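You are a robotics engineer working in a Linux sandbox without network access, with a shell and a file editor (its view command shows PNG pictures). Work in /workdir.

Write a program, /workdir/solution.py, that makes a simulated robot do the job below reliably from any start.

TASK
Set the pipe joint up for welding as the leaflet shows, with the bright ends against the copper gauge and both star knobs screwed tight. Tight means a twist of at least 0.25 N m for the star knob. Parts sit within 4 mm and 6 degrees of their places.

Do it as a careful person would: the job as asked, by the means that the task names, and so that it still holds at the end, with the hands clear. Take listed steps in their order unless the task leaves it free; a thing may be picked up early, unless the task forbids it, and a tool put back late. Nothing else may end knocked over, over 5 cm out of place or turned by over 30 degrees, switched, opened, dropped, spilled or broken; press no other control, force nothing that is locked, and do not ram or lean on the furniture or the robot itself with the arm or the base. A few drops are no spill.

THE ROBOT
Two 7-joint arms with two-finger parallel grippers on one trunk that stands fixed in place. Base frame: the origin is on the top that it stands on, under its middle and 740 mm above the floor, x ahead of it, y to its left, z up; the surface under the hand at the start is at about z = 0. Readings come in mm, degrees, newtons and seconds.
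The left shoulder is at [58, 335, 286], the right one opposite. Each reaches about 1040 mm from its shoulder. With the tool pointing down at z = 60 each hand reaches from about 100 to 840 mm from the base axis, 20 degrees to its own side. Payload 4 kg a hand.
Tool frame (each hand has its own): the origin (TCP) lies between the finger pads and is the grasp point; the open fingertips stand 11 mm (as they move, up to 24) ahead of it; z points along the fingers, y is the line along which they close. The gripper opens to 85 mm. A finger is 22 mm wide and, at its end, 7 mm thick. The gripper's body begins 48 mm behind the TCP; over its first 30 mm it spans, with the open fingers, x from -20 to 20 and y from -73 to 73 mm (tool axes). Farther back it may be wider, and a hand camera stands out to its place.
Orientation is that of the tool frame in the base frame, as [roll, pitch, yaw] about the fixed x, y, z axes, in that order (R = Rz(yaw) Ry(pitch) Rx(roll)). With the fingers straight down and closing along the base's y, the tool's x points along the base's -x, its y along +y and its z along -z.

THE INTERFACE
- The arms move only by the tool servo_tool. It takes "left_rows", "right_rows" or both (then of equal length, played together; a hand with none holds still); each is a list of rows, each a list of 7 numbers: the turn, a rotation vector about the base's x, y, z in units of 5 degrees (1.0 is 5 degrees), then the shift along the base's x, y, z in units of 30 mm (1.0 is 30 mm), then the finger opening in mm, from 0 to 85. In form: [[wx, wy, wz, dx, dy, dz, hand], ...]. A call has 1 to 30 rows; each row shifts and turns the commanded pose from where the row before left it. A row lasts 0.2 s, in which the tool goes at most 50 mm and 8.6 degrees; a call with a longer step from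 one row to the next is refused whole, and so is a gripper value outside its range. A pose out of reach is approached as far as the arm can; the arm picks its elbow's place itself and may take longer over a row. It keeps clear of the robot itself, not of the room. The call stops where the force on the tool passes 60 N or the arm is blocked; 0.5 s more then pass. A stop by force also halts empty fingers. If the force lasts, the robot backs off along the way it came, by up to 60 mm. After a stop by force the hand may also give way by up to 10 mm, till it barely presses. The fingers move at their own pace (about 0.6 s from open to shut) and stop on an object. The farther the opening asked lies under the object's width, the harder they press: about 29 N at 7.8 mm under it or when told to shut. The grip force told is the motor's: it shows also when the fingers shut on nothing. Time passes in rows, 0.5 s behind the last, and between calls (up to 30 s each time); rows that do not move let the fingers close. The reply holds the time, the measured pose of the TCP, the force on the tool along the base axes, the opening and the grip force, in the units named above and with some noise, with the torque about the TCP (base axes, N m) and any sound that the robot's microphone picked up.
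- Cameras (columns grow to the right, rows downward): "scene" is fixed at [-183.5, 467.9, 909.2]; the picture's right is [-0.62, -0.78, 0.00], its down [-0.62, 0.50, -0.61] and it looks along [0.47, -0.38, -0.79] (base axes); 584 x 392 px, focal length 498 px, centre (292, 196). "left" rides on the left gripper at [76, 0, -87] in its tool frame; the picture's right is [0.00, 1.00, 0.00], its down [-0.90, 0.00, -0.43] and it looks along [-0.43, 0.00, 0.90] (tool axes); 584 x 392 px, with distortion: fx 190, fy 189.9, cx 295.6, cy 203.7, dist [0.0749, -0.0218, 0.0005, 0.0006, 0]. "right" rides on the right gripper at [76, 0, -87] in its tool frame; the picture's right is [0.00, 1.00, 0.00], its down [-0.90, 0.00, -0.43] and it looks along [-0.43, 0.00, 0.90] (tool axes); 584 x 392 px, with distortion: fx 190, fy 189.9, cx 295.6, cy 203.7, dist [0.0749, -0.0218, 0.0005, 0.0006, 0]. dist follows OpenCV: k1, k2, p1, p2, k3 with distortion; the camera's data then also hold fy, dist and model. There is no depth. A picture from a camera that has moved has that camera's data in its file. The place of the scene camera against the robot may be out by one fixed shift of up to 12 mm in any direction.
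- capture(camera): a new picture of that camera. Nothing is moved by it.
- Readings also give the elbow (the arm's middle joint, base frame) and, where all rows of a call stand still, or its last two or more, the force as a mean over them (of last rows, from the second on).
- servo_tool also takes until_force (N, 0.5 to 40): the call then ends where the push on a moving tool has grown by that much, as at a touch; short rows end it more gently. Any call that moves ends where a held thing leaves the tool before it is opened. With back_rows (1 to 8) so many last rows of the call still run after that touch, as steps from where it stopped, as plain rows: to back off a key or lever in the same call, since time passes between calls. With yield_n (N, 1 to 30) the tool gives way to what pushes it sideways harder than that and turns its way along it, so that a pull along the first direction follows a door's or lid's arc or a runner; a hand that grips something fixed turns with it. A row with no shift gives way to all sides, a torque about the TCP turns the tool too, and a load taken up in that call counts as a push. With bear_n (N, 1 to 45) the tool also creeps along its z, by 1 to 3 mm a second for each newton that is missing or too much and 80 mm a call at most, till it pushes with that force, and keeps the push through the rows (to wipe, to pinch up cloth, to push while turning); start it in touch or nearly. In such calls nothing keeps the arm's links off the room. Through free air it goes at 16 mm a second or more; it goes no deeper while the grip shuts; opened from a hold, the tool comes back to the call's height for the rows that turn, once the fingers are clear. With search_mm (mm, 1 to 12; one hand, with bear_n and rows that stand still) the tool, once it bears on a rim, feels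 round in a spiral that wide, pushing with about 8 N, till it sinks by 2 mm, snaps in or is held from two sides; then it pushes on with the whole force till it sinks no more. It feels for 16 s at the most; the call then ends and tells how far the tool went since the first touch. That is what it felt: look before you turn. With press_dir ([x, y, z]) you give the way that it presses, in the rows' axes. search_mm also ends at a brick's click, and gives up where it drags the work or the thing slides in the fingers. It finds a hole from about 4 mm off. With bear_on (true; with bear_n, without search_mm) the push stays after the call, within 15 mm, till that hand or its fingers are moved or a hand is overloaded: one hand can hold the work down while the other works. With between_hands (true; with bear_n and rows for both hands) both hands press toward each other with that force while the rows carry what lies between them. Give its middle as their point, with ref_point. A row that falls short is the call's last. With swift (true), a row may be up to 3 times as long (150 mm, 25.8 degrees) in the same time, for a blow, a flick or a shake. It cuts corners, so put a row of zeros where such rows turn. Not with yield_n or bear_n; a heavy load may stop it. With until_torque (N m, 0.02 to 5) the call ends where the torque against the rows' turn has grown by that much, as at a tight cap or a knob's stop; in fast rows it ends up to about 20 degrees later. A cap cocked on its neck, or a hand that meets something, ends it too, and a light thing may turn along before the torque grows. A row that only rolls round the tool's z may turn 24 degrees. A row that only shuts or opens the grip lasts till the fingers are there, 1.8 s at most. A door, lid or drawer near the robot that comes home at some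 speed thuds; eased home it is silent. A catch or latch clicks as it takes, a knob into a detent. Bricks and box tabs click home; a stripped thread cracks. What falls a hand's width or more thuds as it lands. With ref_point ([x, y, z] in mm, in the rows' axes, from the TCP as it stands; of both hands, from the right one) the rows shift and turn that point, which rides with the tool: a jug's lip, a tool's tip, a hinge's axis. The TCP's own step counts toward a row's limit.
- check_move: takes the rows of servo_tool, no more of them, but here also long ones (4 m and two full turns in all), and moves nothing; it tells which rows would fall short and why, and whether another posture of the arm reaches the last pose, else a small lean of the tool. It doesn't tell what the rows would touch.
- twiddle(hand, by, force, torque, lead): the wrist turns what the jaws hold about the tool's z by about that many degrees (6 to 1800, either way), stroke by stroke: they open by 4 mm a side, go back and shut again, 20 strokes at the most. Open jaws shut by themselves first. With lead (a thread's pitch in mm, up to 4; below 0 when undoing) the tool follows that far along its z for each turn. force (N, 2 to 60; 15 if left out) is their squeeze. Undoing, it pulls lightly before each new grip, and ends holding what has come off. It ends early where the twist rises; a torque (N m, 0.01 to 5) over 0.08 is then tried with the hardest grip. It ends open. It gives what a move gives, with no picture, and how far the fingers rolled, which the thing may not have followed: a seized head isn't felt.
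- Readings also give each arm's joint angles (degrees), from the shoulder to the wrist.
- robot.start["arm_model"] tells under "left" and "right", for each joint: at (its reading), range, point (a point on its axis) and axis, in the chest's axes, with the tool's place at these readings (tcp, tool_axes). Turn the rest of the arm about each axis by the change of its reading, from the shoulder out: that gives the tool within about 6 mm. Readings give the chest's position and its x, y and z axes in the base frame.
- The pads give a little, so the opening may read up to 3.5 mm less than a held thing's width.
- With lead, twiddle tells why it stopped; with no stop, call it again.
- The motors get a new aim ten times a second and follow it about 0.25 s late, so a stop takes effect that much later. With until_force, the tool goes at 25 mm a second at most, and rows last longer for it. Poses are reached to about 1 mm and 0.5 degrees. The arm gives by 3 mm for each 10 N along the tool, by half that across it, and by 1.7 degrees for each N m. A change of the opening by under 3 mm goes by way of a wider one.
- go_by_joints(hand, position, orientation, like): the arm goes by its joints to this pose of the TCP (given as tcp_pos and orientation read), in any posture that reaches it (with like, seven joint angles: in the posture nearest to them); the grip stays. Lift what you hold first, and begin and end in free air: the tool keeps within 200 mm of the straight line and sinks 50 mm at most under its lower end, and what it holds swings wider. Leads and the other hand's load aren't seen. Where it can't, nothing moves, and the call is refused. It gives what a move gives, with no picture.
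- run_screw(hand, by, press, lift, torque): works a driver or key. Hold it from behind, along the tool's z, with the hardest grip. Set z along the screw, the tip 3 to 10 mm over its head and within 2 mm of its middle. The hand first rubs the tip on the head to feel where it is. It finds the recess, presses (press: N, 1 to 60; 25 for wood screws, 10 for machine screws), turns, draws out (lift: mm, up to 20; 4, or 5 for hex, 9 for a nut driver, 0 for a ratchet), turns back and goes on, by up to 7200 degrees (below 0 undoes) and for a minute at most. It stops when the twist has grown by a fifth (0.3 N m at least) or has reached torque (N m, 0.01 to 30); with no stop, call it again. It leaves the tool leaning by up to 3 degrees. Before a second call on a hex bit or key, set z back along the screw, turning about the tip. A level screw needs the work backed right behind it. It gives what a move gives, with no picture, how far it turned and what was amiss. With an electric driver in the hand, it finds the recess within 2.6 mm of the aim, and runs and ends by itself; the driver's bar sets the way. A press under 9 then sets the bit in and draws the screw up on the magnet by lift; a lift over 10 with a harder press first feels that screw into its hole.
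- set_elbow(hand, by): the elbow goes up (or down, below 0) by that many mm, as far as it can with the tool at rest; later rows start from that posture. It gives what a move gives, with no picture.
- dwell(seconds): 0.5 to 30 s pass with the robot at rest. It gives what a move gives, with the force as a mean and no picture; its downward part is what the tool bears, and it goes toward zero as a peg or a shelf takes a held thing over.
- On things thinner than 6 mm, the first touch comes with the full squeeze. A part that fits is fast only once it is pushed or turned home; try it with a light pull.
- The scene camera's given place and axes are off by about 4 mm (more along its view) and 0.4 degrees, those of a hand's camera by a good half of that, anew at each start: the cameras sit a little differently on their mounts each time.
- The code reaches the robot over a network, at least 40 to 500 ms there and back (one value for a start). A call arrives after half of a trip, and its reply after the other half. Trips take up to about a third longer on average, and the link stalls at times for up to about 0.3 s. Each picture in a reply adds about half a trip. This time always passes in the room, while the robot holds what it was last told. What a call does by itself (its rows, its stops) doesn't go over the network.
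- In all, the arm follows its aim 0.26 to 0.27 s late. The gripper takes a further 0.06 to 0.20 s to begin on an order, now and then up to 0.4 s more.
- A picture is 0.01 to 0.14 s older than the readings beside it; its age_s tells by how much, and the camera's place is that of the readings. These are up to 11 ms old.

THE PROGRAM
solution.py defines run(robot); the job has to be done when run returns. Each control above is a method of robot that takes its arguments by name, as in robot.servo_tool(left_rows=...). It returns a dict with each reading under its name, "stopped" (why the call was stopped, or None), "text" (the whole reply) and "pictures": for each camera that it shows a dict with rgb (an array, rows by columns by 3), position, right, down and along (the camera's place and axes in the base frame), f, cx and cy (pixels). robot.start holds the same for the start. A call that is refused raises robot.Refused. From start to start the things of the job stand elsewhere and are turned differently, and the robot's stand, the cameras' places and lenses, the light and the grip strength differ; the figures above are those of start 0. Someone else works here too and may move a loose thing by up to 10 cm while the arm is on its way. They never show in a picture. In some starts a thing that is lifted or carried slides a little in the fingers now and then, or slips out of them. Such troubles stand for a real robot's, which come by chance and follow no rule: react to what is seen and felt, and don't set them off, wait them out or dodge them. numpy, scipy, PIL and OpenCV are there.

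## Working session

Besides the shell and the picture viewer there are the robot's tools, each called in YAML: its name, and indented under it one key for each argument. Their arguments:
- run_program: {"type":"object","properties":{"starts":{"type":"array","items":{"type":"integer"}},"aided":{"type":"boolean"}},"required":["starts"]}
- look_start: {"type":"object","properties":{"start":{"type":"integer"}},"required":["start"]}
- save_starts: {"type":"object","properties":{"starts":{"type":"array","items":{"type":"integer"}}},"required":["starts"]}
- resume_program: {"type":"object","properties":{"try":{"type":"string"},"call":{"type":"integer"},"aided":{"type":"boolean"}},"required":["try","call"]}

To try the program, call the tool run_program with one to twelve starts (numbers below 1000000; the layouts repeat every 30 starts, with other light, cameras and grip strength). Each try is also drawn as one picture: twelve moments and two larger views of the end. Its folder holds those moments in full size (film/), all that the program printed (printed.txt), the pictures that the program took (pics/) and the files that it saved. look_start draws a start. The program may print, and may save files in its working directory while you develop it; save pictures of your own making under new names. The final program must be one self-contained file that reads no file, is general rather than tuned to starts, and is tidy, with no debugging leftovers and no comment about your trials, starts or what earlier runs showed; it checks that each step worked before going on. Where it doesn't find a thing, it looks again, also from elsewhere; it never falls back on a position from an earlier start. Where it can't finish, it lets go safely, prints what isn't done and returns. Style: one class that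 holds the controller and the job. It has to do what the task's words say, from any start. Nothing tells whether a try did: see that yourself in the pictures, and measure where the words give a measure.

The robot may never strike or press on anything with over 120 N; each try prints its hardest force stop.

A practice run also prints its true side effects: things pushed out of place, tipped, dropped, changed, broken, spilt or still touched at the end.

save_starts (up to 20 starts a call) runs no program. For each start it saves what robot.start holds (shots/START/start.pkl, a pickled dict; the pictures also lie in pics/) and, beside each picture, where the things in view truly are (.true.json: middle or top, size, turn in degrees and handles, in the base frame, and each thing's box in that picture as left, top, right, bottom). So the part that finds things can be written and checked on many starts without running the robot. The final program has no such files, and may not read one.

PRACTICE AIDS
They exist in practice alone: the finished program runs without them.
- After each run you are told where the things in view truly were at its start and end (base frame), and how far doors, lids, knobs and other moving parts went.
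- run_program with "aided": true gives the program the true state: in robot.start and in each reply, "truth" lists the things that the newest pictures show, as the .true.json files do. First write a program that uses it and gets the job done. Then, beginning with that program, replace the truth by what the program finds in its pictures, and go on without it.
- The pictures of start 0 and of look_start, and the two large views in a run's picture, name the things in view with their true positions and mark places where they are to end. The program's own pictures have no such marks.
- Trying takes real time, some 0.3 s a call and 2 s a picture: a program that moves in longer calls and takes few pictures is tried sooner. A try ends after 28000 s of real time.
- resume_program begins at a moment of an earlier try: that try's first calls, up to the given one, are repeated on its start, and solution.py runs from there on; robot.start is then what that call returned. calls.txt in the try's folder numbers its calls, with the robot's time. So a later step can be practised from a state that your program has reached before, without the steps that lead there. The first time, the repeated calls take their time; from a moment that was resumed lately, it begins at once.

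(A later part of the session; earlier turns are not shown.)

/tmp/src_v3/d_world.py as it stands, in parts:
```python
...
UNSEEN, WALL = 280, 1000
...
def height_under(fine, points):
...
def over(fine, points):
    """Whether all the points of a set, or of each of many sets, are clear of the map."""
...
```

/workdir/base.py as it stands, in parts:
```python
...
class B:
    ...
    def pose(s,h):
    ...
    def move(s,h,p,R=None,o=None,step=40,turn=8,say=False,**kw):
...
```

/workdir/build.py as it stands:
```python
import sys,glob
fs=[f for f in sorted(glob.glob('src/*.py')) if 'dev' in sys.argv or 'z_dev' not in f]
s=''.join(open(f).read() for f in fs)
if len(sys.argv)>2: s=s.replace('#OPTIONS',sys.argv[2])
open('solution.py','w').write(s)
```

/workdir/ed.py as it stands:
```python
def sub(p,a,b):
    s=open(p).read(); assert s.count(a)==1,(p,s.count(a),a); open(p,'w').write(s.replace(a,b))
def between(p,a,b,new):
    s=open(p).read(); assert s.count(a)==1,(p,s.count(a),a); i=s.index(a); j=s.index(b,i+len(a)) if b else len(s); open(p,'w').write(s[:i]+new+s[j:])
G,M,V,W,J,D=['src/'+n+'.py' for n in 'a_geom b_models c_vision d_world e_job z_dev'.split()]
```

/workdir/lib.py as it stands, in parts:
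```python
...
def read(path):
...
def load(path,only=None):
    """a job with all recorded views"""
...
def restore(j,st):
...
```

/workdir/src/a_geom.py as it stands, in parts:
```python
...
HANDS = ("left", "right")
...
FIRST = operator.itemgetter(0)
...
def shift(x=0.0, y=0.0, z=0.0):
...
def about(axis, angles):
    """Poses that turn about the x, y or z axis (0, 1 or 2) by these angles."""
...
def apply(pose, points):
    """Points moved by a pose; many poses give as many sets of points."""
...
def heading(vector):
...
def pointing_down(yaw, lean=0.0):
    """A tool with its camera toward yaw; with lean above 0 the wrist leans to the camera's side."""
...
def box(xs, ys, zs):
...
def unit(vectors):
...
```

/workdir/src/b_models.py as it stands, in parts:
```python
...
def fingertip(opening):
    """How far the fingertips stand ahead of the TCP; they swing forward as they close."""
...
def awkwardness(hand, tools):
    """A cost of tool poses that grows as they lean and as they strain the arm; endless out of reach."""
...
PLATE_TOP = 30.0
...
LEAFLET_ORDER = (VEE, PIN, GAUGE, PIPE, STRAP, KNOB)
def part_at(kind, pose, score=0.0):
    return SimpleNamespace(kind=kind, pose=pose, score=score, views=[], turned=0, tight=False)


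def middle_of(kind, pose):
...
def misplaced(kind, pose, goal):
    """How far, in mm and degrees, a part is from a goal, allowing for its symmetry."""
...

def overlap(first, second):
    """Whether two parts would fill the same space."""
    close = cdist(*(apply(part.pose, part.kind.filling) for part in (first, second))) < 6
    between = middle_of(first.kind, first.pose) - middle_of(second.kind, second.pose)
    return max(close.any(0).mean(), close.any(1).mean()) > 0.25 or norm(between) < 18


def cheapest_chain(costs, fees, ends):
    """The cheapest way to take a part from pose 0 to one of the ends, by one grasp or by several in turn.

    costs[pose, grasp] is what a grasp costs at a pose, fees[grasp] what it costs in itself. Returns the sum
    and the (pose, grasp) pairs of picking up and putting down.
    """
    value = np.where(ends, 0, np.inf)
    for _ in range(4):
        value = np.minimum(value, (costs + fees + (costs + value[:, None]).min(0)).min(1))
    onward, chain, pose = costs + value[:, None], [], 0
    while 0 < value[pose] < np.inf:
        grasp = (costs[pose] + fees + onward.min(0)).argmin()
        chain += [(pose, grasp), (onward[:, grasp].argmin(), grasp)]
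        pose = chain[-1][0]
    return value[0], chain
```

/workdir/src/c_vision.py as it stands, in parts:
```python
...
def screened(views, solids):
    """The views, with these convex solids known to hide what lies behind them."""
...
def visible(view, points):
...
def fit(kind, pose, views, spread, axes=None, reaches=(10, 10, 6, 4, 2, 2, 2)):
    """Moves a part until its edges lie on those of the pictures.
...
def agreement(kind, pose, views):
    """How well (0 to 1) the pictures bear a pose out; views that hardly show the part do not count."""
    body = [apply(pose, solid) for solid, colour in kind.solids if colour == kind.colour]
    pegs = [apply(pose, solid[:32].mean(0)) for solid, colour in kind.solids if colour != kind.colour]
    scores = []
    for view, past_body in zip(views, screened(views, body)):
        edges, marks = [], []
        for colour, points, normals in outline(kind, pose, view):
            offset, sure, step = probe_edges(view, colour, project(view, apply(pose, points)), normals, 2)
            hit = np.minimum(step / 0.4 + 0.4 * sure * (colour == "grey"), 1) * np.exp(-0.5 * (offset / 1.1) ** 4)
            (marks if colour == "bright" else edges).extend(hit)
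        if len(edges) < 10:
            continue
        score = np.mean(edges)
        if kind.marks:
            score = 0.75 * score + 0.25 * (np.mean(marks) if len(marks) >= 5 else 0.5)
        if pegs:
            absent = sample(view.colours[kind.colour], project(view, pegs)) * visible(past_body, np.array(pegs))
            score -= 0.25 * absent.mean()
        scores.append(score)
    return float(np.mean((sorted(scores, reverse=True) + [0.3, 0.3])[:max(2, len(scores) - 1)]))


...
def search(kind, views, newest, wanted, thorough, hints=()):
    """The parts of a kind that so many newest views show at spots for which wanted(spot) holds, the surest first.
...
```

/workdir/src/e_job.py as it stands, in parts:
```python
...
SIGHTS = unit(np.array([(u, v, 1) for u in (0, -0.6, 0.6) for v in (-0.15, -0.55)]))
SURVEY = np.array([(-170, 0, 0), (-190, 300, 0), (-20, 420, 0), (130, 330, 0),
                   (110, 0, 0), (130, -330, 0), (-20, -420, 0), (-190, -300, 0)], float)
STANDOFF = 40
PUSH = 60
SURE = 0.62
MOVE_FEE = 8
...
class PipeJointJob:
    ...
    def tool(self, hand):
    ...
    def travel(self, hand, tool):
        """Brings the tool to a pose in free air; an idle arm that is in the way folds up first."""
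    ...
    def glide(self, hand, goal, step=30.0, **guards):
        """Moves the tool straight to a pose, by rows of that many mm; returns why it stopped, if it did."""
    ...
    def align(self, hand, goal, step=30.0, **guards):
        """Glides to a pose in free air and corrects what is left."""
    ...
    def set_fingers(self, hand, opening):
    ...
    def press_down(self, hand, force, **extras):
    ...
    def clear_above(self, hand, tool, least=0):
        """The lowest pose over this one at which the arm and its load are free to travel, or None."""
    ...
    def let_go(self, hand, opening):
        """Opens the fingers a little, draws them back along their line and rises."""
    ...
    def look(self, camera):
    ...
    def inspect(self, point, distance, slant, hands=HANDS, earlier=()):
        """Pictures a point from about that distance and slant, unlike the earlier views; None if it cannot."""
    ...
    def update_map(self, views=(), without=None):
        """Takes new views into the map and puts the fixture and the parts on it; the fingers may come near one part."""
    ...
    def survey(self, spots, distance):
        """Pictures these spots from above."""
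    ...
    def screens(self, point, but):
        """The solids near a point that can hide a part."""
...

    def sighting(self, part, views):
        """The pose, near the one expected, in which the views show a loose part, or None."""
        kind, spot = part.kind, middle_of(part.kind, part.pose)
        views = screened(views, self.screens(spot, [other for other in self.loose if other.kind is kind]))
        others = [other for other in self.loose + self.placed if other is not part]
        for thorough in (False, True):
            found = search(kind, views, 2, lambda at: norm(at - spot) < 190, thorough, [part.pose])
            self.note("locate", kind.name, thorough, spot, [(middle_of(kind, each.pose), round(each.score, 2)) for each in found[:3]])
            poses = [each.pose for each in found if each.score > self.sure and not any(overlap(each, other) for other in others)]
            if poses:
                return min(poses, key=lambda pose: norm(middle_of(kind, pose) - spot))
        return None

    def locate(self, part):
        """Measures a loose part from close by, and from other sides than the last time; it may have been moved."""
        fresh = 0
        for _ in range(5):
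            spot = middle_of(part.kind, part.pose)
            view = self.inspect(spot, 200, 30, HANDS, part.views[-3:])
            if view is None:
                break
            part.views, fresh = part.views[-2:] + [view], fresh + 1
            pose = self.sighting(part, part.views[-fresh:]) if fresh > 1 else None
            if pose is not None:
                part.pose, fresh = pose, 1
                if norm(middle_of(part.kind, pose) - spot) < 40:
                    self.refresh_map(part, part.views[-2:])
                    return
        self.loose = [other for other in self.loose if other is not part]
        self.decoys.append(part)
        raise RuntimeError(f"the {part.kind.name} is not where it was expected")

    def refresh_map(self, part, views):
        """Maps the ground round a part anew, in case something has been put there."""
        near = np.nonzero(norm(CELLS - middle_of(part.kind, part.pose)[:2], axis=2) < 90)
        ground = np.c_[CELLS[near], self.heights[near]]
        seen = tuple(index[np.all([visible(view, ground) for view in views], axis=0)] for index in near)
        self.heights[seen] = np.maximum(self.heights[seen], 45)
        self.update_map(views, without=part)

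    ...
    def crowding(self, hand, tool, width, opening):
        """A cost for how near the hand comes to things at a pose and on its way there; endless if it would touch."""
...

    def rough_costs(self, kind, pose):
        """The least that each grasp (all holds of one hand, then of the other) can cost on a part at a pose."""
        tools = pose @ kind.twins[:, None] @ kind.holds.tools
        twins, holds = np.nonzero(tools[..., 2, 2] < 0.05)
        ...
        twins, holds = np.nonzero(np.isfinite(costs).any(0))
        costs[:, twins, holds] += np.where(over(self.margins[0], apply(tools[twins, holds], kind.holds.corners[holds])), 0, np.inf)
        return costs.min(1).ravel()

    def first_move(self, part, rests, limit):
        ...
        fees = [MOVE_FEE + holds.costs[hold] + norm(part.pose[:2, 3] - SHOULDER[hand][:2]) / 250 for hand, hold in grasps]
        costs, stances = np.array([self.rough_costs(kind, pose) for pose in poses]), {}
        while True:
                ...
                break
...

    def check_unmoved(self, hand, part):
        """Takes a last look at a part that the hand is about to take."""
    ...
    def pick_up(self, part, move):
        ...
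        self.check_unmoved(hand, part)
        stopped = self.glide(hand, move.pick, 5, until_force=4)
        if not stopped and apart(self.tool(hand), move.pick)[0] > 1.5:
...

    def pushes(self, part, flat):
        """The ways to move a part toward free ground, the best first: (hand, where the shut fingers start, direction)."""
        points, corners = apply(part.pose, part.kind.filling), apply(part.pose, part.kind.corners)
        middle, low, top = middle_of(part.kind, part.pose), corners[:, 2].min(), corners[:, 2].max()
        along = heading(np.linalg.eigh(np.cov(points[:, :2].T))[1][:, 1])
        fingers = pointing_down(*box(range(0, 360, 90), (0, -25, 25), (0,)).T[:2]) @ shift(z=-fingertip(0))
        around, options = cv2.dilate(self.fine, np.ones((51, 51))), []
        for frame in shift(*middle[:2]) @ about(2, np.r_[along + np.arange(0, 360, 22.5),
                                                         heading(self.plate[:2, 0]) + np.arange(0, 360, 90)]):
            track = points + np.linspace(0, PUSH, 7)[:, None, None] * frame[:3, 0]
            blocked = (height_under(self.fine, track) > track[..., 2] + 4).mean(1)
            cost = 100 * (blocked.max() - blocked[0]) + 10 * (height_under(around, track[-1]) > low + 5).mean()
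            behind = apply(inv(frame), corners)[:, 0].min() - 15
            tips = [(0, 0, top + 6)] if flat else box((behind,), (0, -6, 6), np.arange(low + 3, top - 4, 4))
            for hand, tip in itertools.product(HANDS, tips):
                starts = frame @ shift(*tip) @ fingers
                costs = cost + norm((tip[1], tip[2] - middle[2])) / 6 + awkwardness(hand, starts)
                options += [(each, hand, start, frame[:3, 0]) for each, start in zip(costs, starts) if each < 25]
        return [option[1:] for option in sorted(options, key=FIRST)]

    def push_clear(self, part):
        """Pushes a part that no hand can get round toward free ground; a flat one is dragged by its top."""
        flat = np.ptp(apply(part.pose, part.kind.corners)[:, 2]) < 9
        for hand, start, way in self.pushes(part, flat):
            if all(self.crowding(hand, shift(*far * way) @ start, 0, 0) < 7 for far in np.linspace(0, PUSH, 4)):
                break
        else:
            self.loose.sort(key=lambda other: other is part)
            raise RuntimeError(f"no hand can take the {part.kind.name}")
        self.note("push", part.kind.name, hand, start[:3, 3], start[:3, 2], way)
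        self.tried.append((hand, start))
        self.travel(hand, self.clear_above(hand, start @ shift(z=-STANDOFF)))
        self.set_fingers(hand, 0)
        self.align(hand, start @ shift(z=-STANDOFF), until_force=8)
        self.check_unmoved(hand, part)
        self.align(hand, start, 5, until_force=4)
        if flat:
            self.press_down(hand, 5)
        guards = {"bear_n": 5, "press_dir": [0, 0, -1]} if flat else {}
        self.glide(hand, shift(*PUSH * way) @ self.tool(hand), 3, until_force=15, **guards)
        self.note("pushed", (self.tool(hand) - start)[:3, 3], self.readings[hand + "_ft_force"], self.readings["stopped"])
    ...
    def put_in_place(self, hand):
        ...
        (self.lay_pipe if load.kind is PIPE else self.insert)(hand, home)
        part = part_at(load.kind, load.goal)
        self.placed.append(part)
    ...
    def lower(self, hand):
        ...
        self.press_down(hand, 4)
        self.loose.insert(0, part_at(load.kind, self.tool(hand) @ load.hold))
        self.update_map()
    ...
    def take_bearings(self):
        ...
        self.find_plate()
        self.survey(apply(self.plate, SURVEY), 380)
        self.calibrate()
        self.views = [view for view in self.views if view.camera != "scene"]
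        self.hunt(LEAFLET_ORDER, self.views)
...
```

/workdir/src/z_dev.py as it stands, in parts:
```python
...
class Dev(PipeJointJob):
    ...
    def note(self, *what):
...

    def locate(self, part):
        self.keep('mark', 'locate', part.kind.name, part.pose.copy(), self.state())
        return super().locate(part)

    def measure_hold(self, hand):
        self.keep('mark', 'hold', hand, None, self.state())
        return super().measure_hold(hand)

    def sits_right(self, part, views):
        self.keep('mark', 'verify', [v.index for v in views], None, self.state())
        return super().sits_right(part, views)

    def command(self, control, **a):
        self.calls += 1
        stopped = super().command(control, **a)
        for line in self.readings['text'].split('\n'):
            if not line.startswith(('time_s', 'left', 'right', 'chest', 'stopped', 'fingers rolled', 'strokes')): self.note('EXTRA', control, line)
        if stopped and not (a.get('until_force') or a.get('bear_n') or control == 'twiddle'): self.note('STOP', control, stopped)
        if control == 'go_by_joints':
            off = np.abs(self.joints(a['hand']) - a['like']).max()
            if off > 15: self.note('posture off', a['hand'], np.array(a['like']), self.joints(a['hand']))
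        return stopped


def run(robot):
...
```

View /workdir/v/m.png

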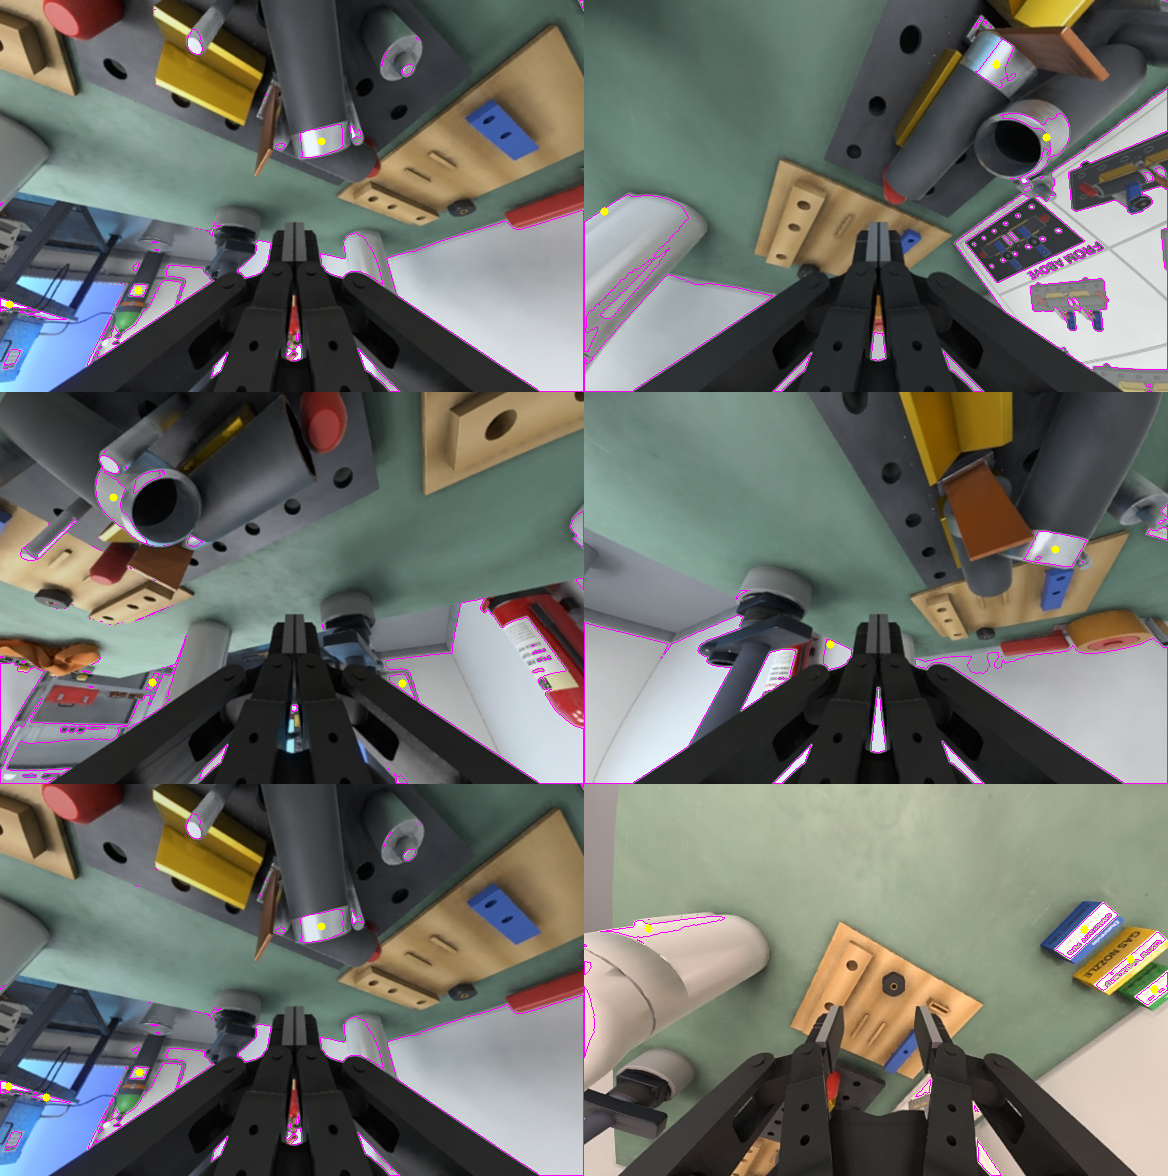

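```bash
cd /workdir && cat > t31.py <<'E'
# initial stock search on the survey views: scores of true and false candidates
from lib import *
import sys, multiprocessing as mp
def one(path):
    R=read(path); m=[m for m in R['marks'] if m[0]=='hunt'][0]; n=m[3]['view']
    j=load(path,only=range(n)); j.note=lambda *a:None; restore(j,m[3])
    views=[v for v in j.views[:n] if v.camera!='scene']
    st=[m for m in R['marks'] if m[0]=='locate'][0][3]
    lowest = cv2.erode(j.fine, np.ones((81, 81)))
    ok=lambda spot: height_under(lowest, spot) <= PLATE_TOP + 1 and height_under(j.fine, spot) <= UNSEEN and (np.abs(apply(inv(j.plate), spot)[:2]) < (450, 700)).all()
    out=[]
    for k in LEAFLET_ORDER:
        real=[middle_of(k,p) for a,p in st['loose'] if a==k.name]
        f=search(k,views,len(views),ok,len(sys.argv)>1)
        good=[round(x.score,2) for x in f if any(norm(middle_of(k,x.pose)-r)<15 for r in real)]
        bad=[(round(x.score,2),middle_of(k,x.pose).round().tolist()) for x in f if all(norm(middle_of(k,x.pose)-r)>=15 for r in real)]
        out.append((path,k.name,good,bad[:1]))
    return out
if __name__=='__main__':
    with mp.Pool(2) as P: res=sum(P.map(one,sorted(glob.glob('runs/013_*')+glob.glob('runs/012_*')),1),[])
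    for k in LEAFLET_ORDER:
        g=sorted(x for r in res if r[1]==k.name for x in r[2]); b=sorted([(x,r[0][5:]) for r in res if r[1]==k.name for x in r[3]],reverse=True)
        print(k.name,len(g),'low',g[:4],'med',np.median(g),'| false',[x[0][0] for x in b[:5]],b[0][0][1] if b else '',b[0][1] if b else '')
E
export OMP_NUM_THREADS=1 OPENBLAS_NUM_THREADS=1; time python3 t31.py
python3 - <<'E'
from ed import *
sub(V,'''np.minimum(step / 0.4 + 0.4 * sure * (colour == "grey"), 1)''','''np.minimum(step / 0.4 + 0.5 * sure * (colour != "bright"), 1)''')
between(M,'def overlap(','def cheapest_chain','''def overlap(first, second):
    """Whether two parts of one colour would fill the same space."""
    close = cdist(*(apply(part.pose, part.kind.filling) for part in (first, second))) < 6
    between = middle_of(first.kind, first.pose) - middle_of(second.kind, second.pose)
    return first.kind.colour == second.kind.colour and (
        max(close.any(0).mean(), close.any(1).mean()) > 0.25 or norm(between) < 18)


''')
E
python3 t31.py
```

```text
vee block 38 low [0.64, 0.69, 0.71, 0.74] med 0.845 | false [0.46, 0.46, 0.43, 0.43, 0.42] [607.0, 588.0, 29.0] 013_start28
stop pin 38 low [0.78, 0.78, 0.79, 0.8] med 0.84 | false [0.47, 0.46, 0.46, 0.45, 0.45] [551.0, -516.0, 60.0] 012_start43
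gauge 18 low [0.71, 0.72, 0.73, 0.75] med 0.87 | false [0.49, 0.48, 0.43, 0.43, 0.4] [124.0, 713.0, 15.0] 012_start41
pipe 38 low [0.84, 0.85, 0.85, 0.86] med 0.91 | false [0.59, 0.59, 0.56, 0.55, 0.53] [-59.0, 610.0, 22.0] 012_start12
clamp strap 38 low [0.89, 0.89, 0.91, 0.92] med 0.95 | false [0.46, 0.42, 0.41, 0.4, 0.4] [453.0, 578.0, 18.0] 012_start41
star knob 38 low [0.68, 0.7, 0.7, 0.7] med 0.805 | false [0.63, 0.56, 0.55, 0.55, 0.54] [680.0, 590.0, 35.0] 013_start28
Still running in the background as job /tmp/bash_jobs.1000/735d48f1c321 (pid 5940).
real	8m16.745s
user	15m30.801s
sys	0m2.446s
```

```bash
cd /workdir && python3 - <<'E'
from ed import *
between(J,'    def locate(self, part):','    def refresh_map(','''    def locate(self, part):
        """Measures a loose part from close by, and from new sides; from farther off while it is not where expected."""
        fresh = 0
        for _ in range(6):
            spot = middle_of(part.kind, part.pose)
            view = self.inspect(spot, 200 if part.score else 280, 30, HANDS, part.views[-4:])
            if view is None:
                break
            part.views, fresh = part.views[-4:] + [view], fresh + 1
            if fresh < 2:
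                continue
            seen = self.sighting(part, part.views[-min(fresh, 3):])
            expected, part.score = part.score, seen.score if seen else 0
            if seen:
                part.pose, fresh = seen.pose, 1
                if expected and norm(middle_of(part.kind, part.pose) - spot) < 40:
                    self.refresh_map(part, part.views[-2:])
                    return
        if not part.score:
            self.loose = [other for other in self.loose if other is not part]
            self.decoys.append(part)
        raise RuntimeError(f"the {part.kind.name} is not where it was expected")

''')
sub(J,'''"""The pose, near the one expected, in which the views show a loose part, or None."""''','''"""A loose part as the views show it, at or near the spot expected; None if they do not."""''')
sub(J,'''            poses = [each.pose for each in found if each.score > self.sure and not any(overlap(each, other) for other in others)]
            if poses:
                return min(poses, key=lambda pose: norm(middle_of(kind, pose) - spot))
''','''            found = [each for each in found if each.score > self.sure and not any(overlap(each, other) for other in others)]
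            if found:
                return min(found, key=lambda each: norm(middle_of(kind, each.pose) - spot))
''')
sub(J,'''            if view is None:
                break
            part.views''','''            if view is None:
                part.score = 0
                break
            part.views''')
sub(J,'''SURVEY = np.array([(-170, 0, 0), (-190, 300, 0), (-20, 420, 0), (130, 330, 0),
                   (110, 0, 0), (130, -330, 0), (-20, -420, 0), (-190, -300, 0)], float)
''','''SURVEY = np.array([(-170, 0, 0), (-190, 300, 0), (-20, 420, 0), (130, 330, 0),
                   (110, 0, 0), (130, -330, 0), (-20, -420, 0), (-190, -300, 0)], float)
OVER_LEAFLET = box((340,), (-130, 130), (0,))
''')
sub(J,'''        self.survey(apply(self.plate, SURVEY), 380)
''','''        self.survey(apply(self.plate, SURVEY), 380)
        self.survey(apply(self.plate, OVER_LEAFLET), 420)
''')
sub(J,"PUSH = 60\n","")
between(J,'    def pushes(self, part, flat):','    def measure_hold(','''    def pushes(self, part, flat):
        """The ways to move a part to where it can be taken, the best first: (hand, start of the shut fingers, shift)."""
        points, corners = apply(part.pose, part.kind.filling), apply(part.pose, part.kind.corners)
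        middle, low, top = middle_of(part.kind, part.pose), corners[:, 2].min(), corners[:, 2].max()
        along = heading(np.linalg.eigh(np.cov(points[:, :2].T))[1][:, 1])
        headings = np.r_[along + np.arange(0, 360, 22.5), heading(self.plate[:2, 0]) + np.arange(0, 360, 90)]
        fingers = pointing_down(*box(range(0, 360, 90), (0, -25, 25), (0,)).T[:2]) @ shift(z=-fingertip(0))
        around, options = cv2.dilate(self.fine, np.ones((51, 51))), []
        for frame, far in itertools.product(shift(*middle[:2]) @ about(2, headings), (30, 50, 75)):
            way = far * frame[:3, 0]
            track = points + np.linspace(0, 1, 7)[:, None, None] * way
            blocked = (height_under(self.fine, track) > track[..., 2] + 4).mean(1)
            cost = 100 * (blocked.max() - blocked[0]) + 8 * (height_under(around, track[-1]) > low + 5).mean() - far / 50
            if cost > 25:
                continue
            cost += min(self.rough_costs(part.kind, shift(*way) @ part.pose, self.margins[1]).min(), 10)
            behind = apply(inv(frame), corners)[:, 0].min() - 15
            tips = [(0, 0, top + 6)] if flat else box((behind,), (0, -6, 6), np.arange(low + 3, top - 4, 4))
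            for hand, tip in itertools.product(HANDS, tips):
                starts = frame @ shift(*tip) @ fingers
                costs = cost + norm((tip[1], tip[2] - middle[2])) / 6 + awkwardness(hand, starts)
                options += [(each, hand, start, way) for each, start in zip(costs, starts) if each < 35]
        return [option[1:] for option in sorted(options, key=FIRST)]

    def push_clear(self, part):
        """Pushes a part that no hand can get round toward free ground; a flat one is dragged by its top."""
        flat = np.ptp(apply(part.pose, part.kind.corners)[:, 2]) < 9
        for hand, start, way in self.pushes(part, flat):
            if all(self.crowding(hand, shift(*share * way) @ start, 0, 0) < 7 for share in np.linspace(0, 1, 5)):
                break
        else:
            self.loose.sort(key=lambda other: other is part)
            raise RuntimeError(f"no hand can take the {part.kind.name}")
        self.note("push", part.kind.name, hand, start[:3, 3], start[:3, 2], way)
        self.tried.append((hand, start))
        self.approach(hand, part, start, 0)
        self.align(hand, start, 5, until_force=4)
        if flat:
            self.press_down(hand, 5)
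        guards = {"bear_n": 5, "press_dir": [0, 0, -1]} if flat else {}
        self.glide(hand, shift(*way + 8 * unit(way) * (not flat)) @ self.tool(hand), 3, until_force=15, **guards)
        self.note("pushed", (self.tool(hand) - start)[:3, 3], self.readings[hand + "_ft_force"], self.readings["stopped"])
        part.pose = shift(*way) @ part.pose
        self.update_map()
        self.let_go(hand, 0)

''')
between(J,'    def check_unmoved(self, hand, part):','        stopped = self.glide(hand, move.pick, 5, until_force=4)','''    def approach(self, hand, part, tool, opening):
        """Brings the hand to just short of a pose at a part, and takes a last look at that."""
        standoff = tool @ shift(z=-STANDOFF)
        self.tried.append((hand, tool))
        self.travel(hand, self.clear_above(hand, standoff))
        self.set_fingers(hand, opening)
        self.align(hand, standoff, until_force=8)
        views = screened([self.look(hand)], self.screens(middle_of(part.kind, part.pose), [part]))
        seen = fit(part.kind, part.pose, views, (3, 3, 0.2, 0.2, 0.2, 2), reaches=(6, 4, 2, 2))
        score = agreement(part.kind, seen, views * 2)
        self.note("last look", np.array(misplaced(part.kind, seen, part.pose)), round(score, 2))
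        if part.doubts < 3 and (score < self.sure - 0.25 or misplaced(part.kind, seen, part.pose)[0] > 3.5):
            part.doubts += 1
            raise RuntimeError(f"the {part.kind.name} is no longer where it was")

    def pick_up(self, part, move):
        """Takes a part and lifts it; where the grip would be shallow, the fingertips go on until they touch."""
        hand = move.hand
        self.approach(hand, part, move.pick, move.opening)
''')
sub(J,'''        self.tried.append((hand, start))
''','')
sub(J,"    def rough_costs(self, kind, pose):","    def rough_costs(self, kind, pose, fine):")
sub(J,"np.where(over(self.margins[0], apply(tools[twins, holds]","np.where(over(fine, apply(tools[twins, holds]")
sub(J,"self.rough_costs(kind, pose) for pose in poses","self.rough_costs(kind, pose, self.margins[0]) for pose in poses")
sub(J,"part = part_at(load.kind, load.goal)","part = part_at(load.kind, load.goal, 1)")
sub(J,"part_at(load.kind, self.tool(hand) @ load.hold))","part_at(load.kind, self.tool(hand) @ load.hold, 1))")
sub(M,"views=[], turned=0","views=[], doubts=0, turned=0")
E
export W=150; ./lg 013 27 "INJECT star" 0 60 | grep -E "INJECT|locate|found|TROUBLE|plan|hunted" | cut -c1-150 | head -40
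```

```text
[1051 v114 c560] INJECT star knob [58. 463.2 94.6] [405.5 363.3 124.6]
[1053 v114 c562] TROUBLE injected drop
[1061 v116 c567] locate star knob False [405.5 363.6 10. ] [(([464.9, 379.9, 12.8]), 0.72), (([531.1, 449.7, 18. ]), 0.34), (([407. , 364.1, 11. ]), 0
[1066 v117 c569] locate star knob False [464.9 379.9 12.8] [(([464.9, 379.6, 12. ]), 0.7), (([517.7, 438.5, 27.5]), 0.31)]
[1066 v117 c569] plan star knob right 2 [32.1 1.6 1.7 1.7 2.3] 38 56 [0.6 0.3 -0.7] [-0. -0.7 -0.7] 10
[1134 v122 c604] locate star knob False [177.4 -10.6 20.5] [(([172.6, -7.5, 18.9]), 0.59)]
[1134 v122 c604] locate star knob True [177.4 -10.6 20.5] [(([172.6, -7.6, 18.9]), 0.61)]
[1145 v123 c606] locate star knob False [177.4 -10.6 20.5] [(([172.5, -7.8, 18.6]), 0.61)]
[1145 v123 c606] locate star knob True [177.4 -10.6 20.5] [(([172.5, -7.8, 18.6]), 0.61)]
[1155 v124 c608] locate star knob False [177.4 -10.6 20.5] [(([172.4, -7.7, 18.4]), 0.56)]
[1155 v124 c608] locate star knob True [177.4 -10.6 20.5] [(([172.6, -7.6, 18.5]), 0.58)]
[1164 v125 c610] locate star knob False [177.4 -10.6 20.5] [(([172.6, -7.8, 18.7]), 0.61)]
[1164 v125 c610] locate star knob True [177.4 -10.6 20.5] [(([172.7, -7.8, 18.8]), 0.61)]
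[1164 v125 c610] TROUBLE the star knob is not where it was expected
[1287 v141 c651] hunted False
[1294 v143 c655] locate star knob False [371.3 -498. 20.1] [(([371.6, -498.3, 19. ]), 0.85)]
[1294 v143 c655] plan star knob right 1 [9.4 0. 0. ] 38 56 [-0. 0. -1.] [-0. 0. -1.] 2
[1629 v160 c728] found star knob [526.2 434.1 26.1] 0.62
[1629 v160 c728] hunted True
[1642 v162 c733] locate star knob False [526.2 434.1 26.1] [(([657.7, 429.3, 59.4]), 0.4), (([609.6, 446.1, 34.2]), 0.4), (([524.5, 439.2, 26.3]), 0.3
[1642 v162 c733] locate star knob True [526.2 434.1 26.1] [(([605.6, 432.7, 37.7]), 0.42), (([661.2, 428.5, 66. ]), 0.4), (([524.5, 439.2, 26.3]), 0.3
[1656 v163 c736] locate star knob False [526.2 434.1 26.1] [(([611.1, 454.9, 29.1]), 0.37), (([527.1, 453.1, 23.9]), 0.31)]
[1656 v163 c736] locate star knob True [526.2 434.1 26.1] [(([614.3, 454.2, 26.8]), 0.42), (([528.8, 453.1, 20.6]), 0.35), (([682.5, 433.4, 29. ]), 0.
[1671 v164 c739] locate star knob False [526.2 434.1 26.1] [(([607. , 456.8, 31.1]), 0.44), (([523.8, 454.6, 24. ]), 0.35)]
[1671 v164 c739] locate star knob True [526.2 434.1 26.1] [(([607. , 456.8, 31.1]), 0.44), (([523.8, 454.5, 23.9]), 0.35), (([681.9, 438. , 14.4]), 0.
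[1687 v165 c742] locate star knob False [526.2 434.1 26.1] [(([608.6, 456.9, 28.7]), 0.37), (([527.2, 433.4, 20.6]), 0.26)]
[1687 v165 c742] locate star knob True [526.2 434.1 26.1] [(([608.6, 456.9, 28.7]), 0.37), (([528.3, 454.9, 23.3]), 0.29), (([632.3, 503.9, 12.3]), 0.
[1687 v165 c742] TROUBLE the star knob is not where it was expected
[1760 v174 c766] found star knob [172. -8.3 18.5] 0.64
[1760 v174 c766] hunted True
[1774 v176 c770] locate star knob False [172. -8.3 18.5] [(([172.7, -8.4, 19.1]), 0.59)]
[1774 v176 c770] locate star knob True [172. -8.3 18.5] [(([172.7, -8.4, 19.1]), 0.59)]
[1785 v177 c772] locate star knob False [172. -8.3 18.5] [(([173. , -8.2, 18.7]), 0.58)]
[1785 v177 c772] locate star knob True [172. -8.3 18.5] [(([172.9, -8.2, 18.7]), 0.58)]
[1794 v178 c774] locate star knob False [172. -8.3 18.5] [(([172.8, -7.9, 19.6]), 0.55)]
[1794 v178 c774] locate star knob True [172. -8.3 18.5] [(([172.8, -8.1, 19.7]), 0.56), (([331.3, -26.8, 17.8]), 0.3)]
[1804 v179 c776] locate star knob False [172. -8.3 18.5] [(([173. , -7.9, 19.1]), 0.58)]
[1804 v179 c776] locate star knob True [172. -8.3 18.5] [(([173. , -7.7, 19.3]), 0.59), (([330.2, -27.4, 18.6]), 0.3)]
[1804 v179 c776] TROUBLE the star knob is not where it was expected
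[1947 v195 c815] hunted False
```

```bash
cd /workdir && tail -6 /tmp/bash_jobs.1000/735d48f1c321/stdout; python3 t30.py 013/27:knob:172,-8,18:120,121 013/27:knob:172,-8,18:122,123 013/27:knob:371,-498,20:141,142 013/27:knob:465,380,12:115,116 2>&1 | grep False | sed 's/array//g' | cut -c1-140
```

```text
vee block 38 low [0.67, 0.7, 0.75, 0.76] med 0.865 | false [0.51, 0.48, 0.48, 0.47, 0.47] [607.0, 588.0, 29.0] 013_start28
stop pin 38 low [0.8, 0.8, 0.8, 0.8] med 0.845 | false [0.48, 0.47, 0.46, 0.46, 0.45] [551.0, -516.0, 60.0] 012_start43
gauge 18 low [0.79, 0.8, 0.81, 0.83] med 0.92 | false [0.52, 0.51, 0.46, 0.45, 0.45] [124.0, 713.0, 15.0] 012_start41
pipe 38 low [0.84, 0.85, 0.86, 0.87] med 0.92 | false [0.59, 0.59, 0.56, 0.55, 0.53] [-59.0, 610.0, 22.0] 012_start12
clamp strap 38 low [0.89, 0.9, 0.91, 0.92] med 0.96 | false [0.47, 0.43, 0.41, 0.41, 0.4] [453.0, 578.0, 18.0] 012_start41
star knob 38 low [0.69, 0.71, 0.71, 0.71] med 0.81 | false [0.63, 0.56, 0.55, 0.55, 0.54] [680.0, 590.0, 35.0] 013_start28
013/27:knob:172,-8,18:120,121 False [(([172.56,  -7.5 ,  18.9 ]), 0.62)] 1.0
013/27:knob:172,-8,18:122,123 False [(([172.39,  -7.71,  18.39]), 0.61)] 1.0
013/27:knob:371,-498,20:141,142 False [(([ 371.75, -498.31,   19.02]), 0.85)] 0.7
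013/27:knob:465,380,12:115,116 False [(([464.87, 379.56,  11.95]), 0.71), (([517.68, 438.45,  27.52]), 0.31)] 1.0
```

View /workdir/v/m.png

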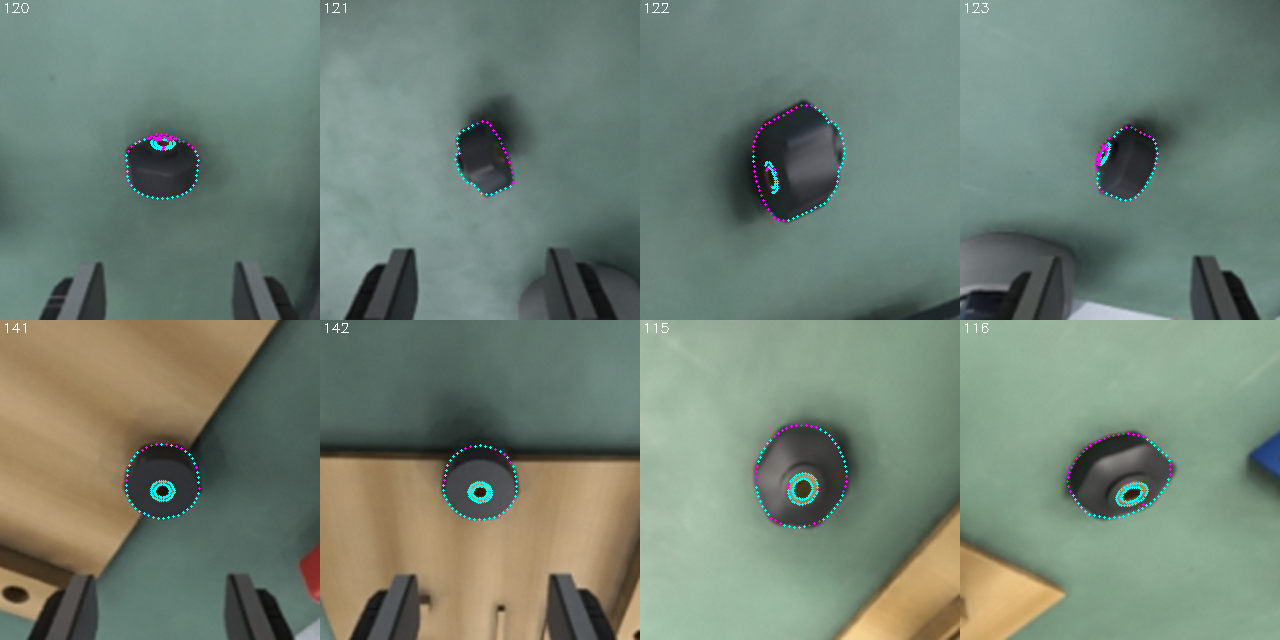

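```bash
cd /workdir && python3 - <<'E'
from ed import *
between(J,'    def sighting(self, part, views):','    def locate(','''    def sighting(self, part, views):
        """A loose part as the views show it, or None; less proof is needed where it was seen before."""
        kind, spot = part.kind, middle_of(part.kind, part.pose)
        views = screened(views, self.screens(spot, [other for other in self.loose if other.kind is kind]))
        others = [other for other in self.loose + self.placed if other is not part]
        for thorough in (False, True):
            found = search(kind, views, 2, lambda at: norm(at - spot) < 200, thorough, [part.pose])
            self.note("locate", kind.name, thorough, spot, [(middle_of(kind, each.pose), round(each.score, 2)) for each in found[:3]])
            for each in sorted(found, key=lambda each: misplaced(kind, each.pose, part.pose)):
                known = thorough and part.score and misplaced(kind, each.pose, part.pose)[0] < 15
                if each.score > min(self.sure, SURE - 0.1 * known) and not any(overlap(each, other) for other in others):
                    return each
        return None

''')
sub(J,"known = thorough and part.score and misplaced","known = thorough and part.score > 0 and misplaced")
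E
python3 - <<'E'
from lib import *
j=load('runs/013_start26',only=range(96,113)); c=np.array([351,42,78.])
print([(v.index,int(norm(v.pose[:3,3]-c))) for v in j.views[96:113] if visible(v,c+box((-40,40),(-40,40),(0,))).all()])
E
```

```text
[(98, 364), (100, 294), (101, 466), (102, 589), (108, 313), (109, 507), (110, 553), (112, 305)]
```

```bash
cd /workdir && python3 t30.py 013/26:pipe:351,42,78:100,108 013/26:pipe:351,42,78:98,112  013/26:pipe:351,42,78:92,94 013/26:pipe:351,42,78:100,108,112 2>&1 | grep True | sed 's/array//g' | cut -c1-190
```

```text
013/26:pipe:351,42,78:100,108 True [(([275.66,  70.89,  14.5 ]), 0.3), (([282.31, -43.17,  57.77]), 0.3), (([534.64,  97.8 ,  50.76]), 0.29)] 1.0
013/26:pipe:351,42,78:98,112 True [(([496.98, -43.71,  18.38]), 0.55), (([417.52, -47.41,  80.41]), 0.32)] 1.0
013/26:pipe:351,42,78:92,94 True [(([ 309.21, -114.85,   31.81]), 0.24), (([376.55,  28.5 ,  78.46]), 0.24), (([420.19, -85.68,  49.67]), 0.2)] 2.4
013/26:pipe:351,42,78:100,108,112 True [(([380.04,   9.42,  37.33]), 0.38), (([534.64,  97.8 ,  50.76]), 0.29), (([271.54, -46.28,  47.73]), 0.21)] 1.7
```

View /workdir/v/m.png

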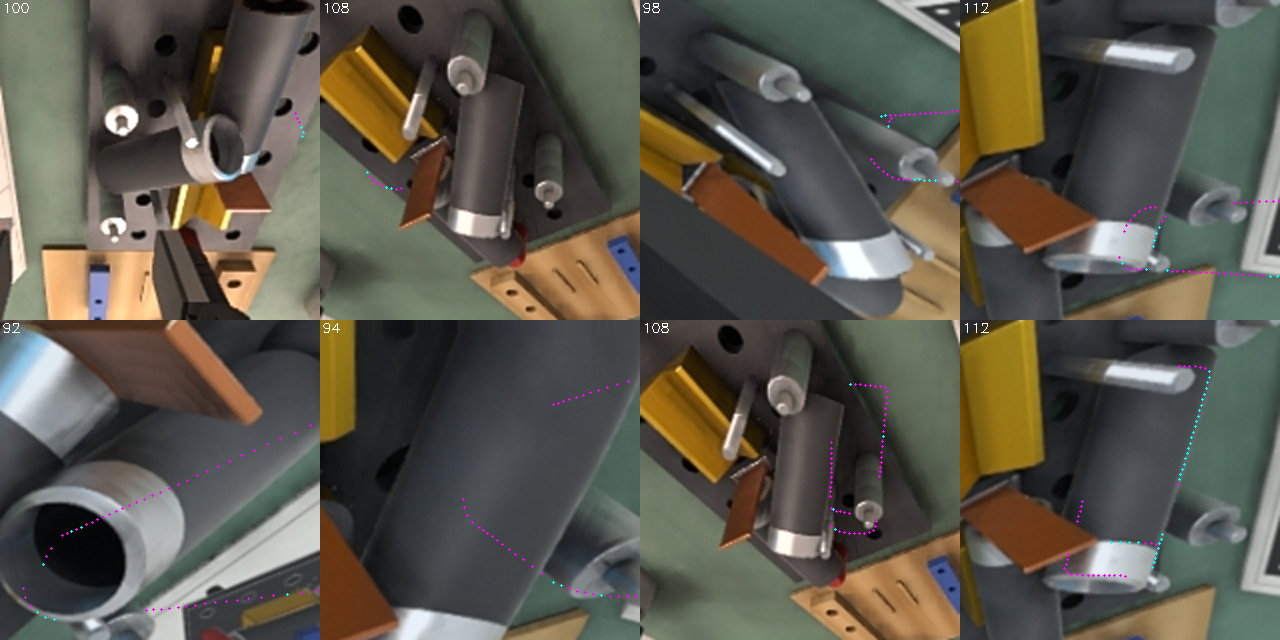

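```bash
cd /workdir && python3 t25.py 013/24 012/19 012/16 2>&1 | cut -c1-150; python3 build.py dev && python3 -c "import solution"
```

```text
013/24 gauge [457.37  65.55   1.14] [-0.04 -1.    0.  ]
  plan 0.5
   RuntimeError('no hand can take the gauge') 0.5
012/19 stop pin [ 500.11 -310.79   12.62] [ 0.02 -1.   -0.01]
  plan 3.7
    push stop pin left [ 488.71 -256.93   37.68] [ 0.42  0.01 -0.91] [  0.95 -49.99   0.  ]
   ZeroDivisionError('division by zero') 2.2
012/16 gauge [438.49 141.27   9.41] [-0.84 -0.55  0.02]
  plan 0.6
    push gauge right [436.4  131.12  42.24] [ 0.09  0.41 -0.91] [29.38 -6.06  0.  ]
   ZeroDivisionError('division by zero') 0.3
```

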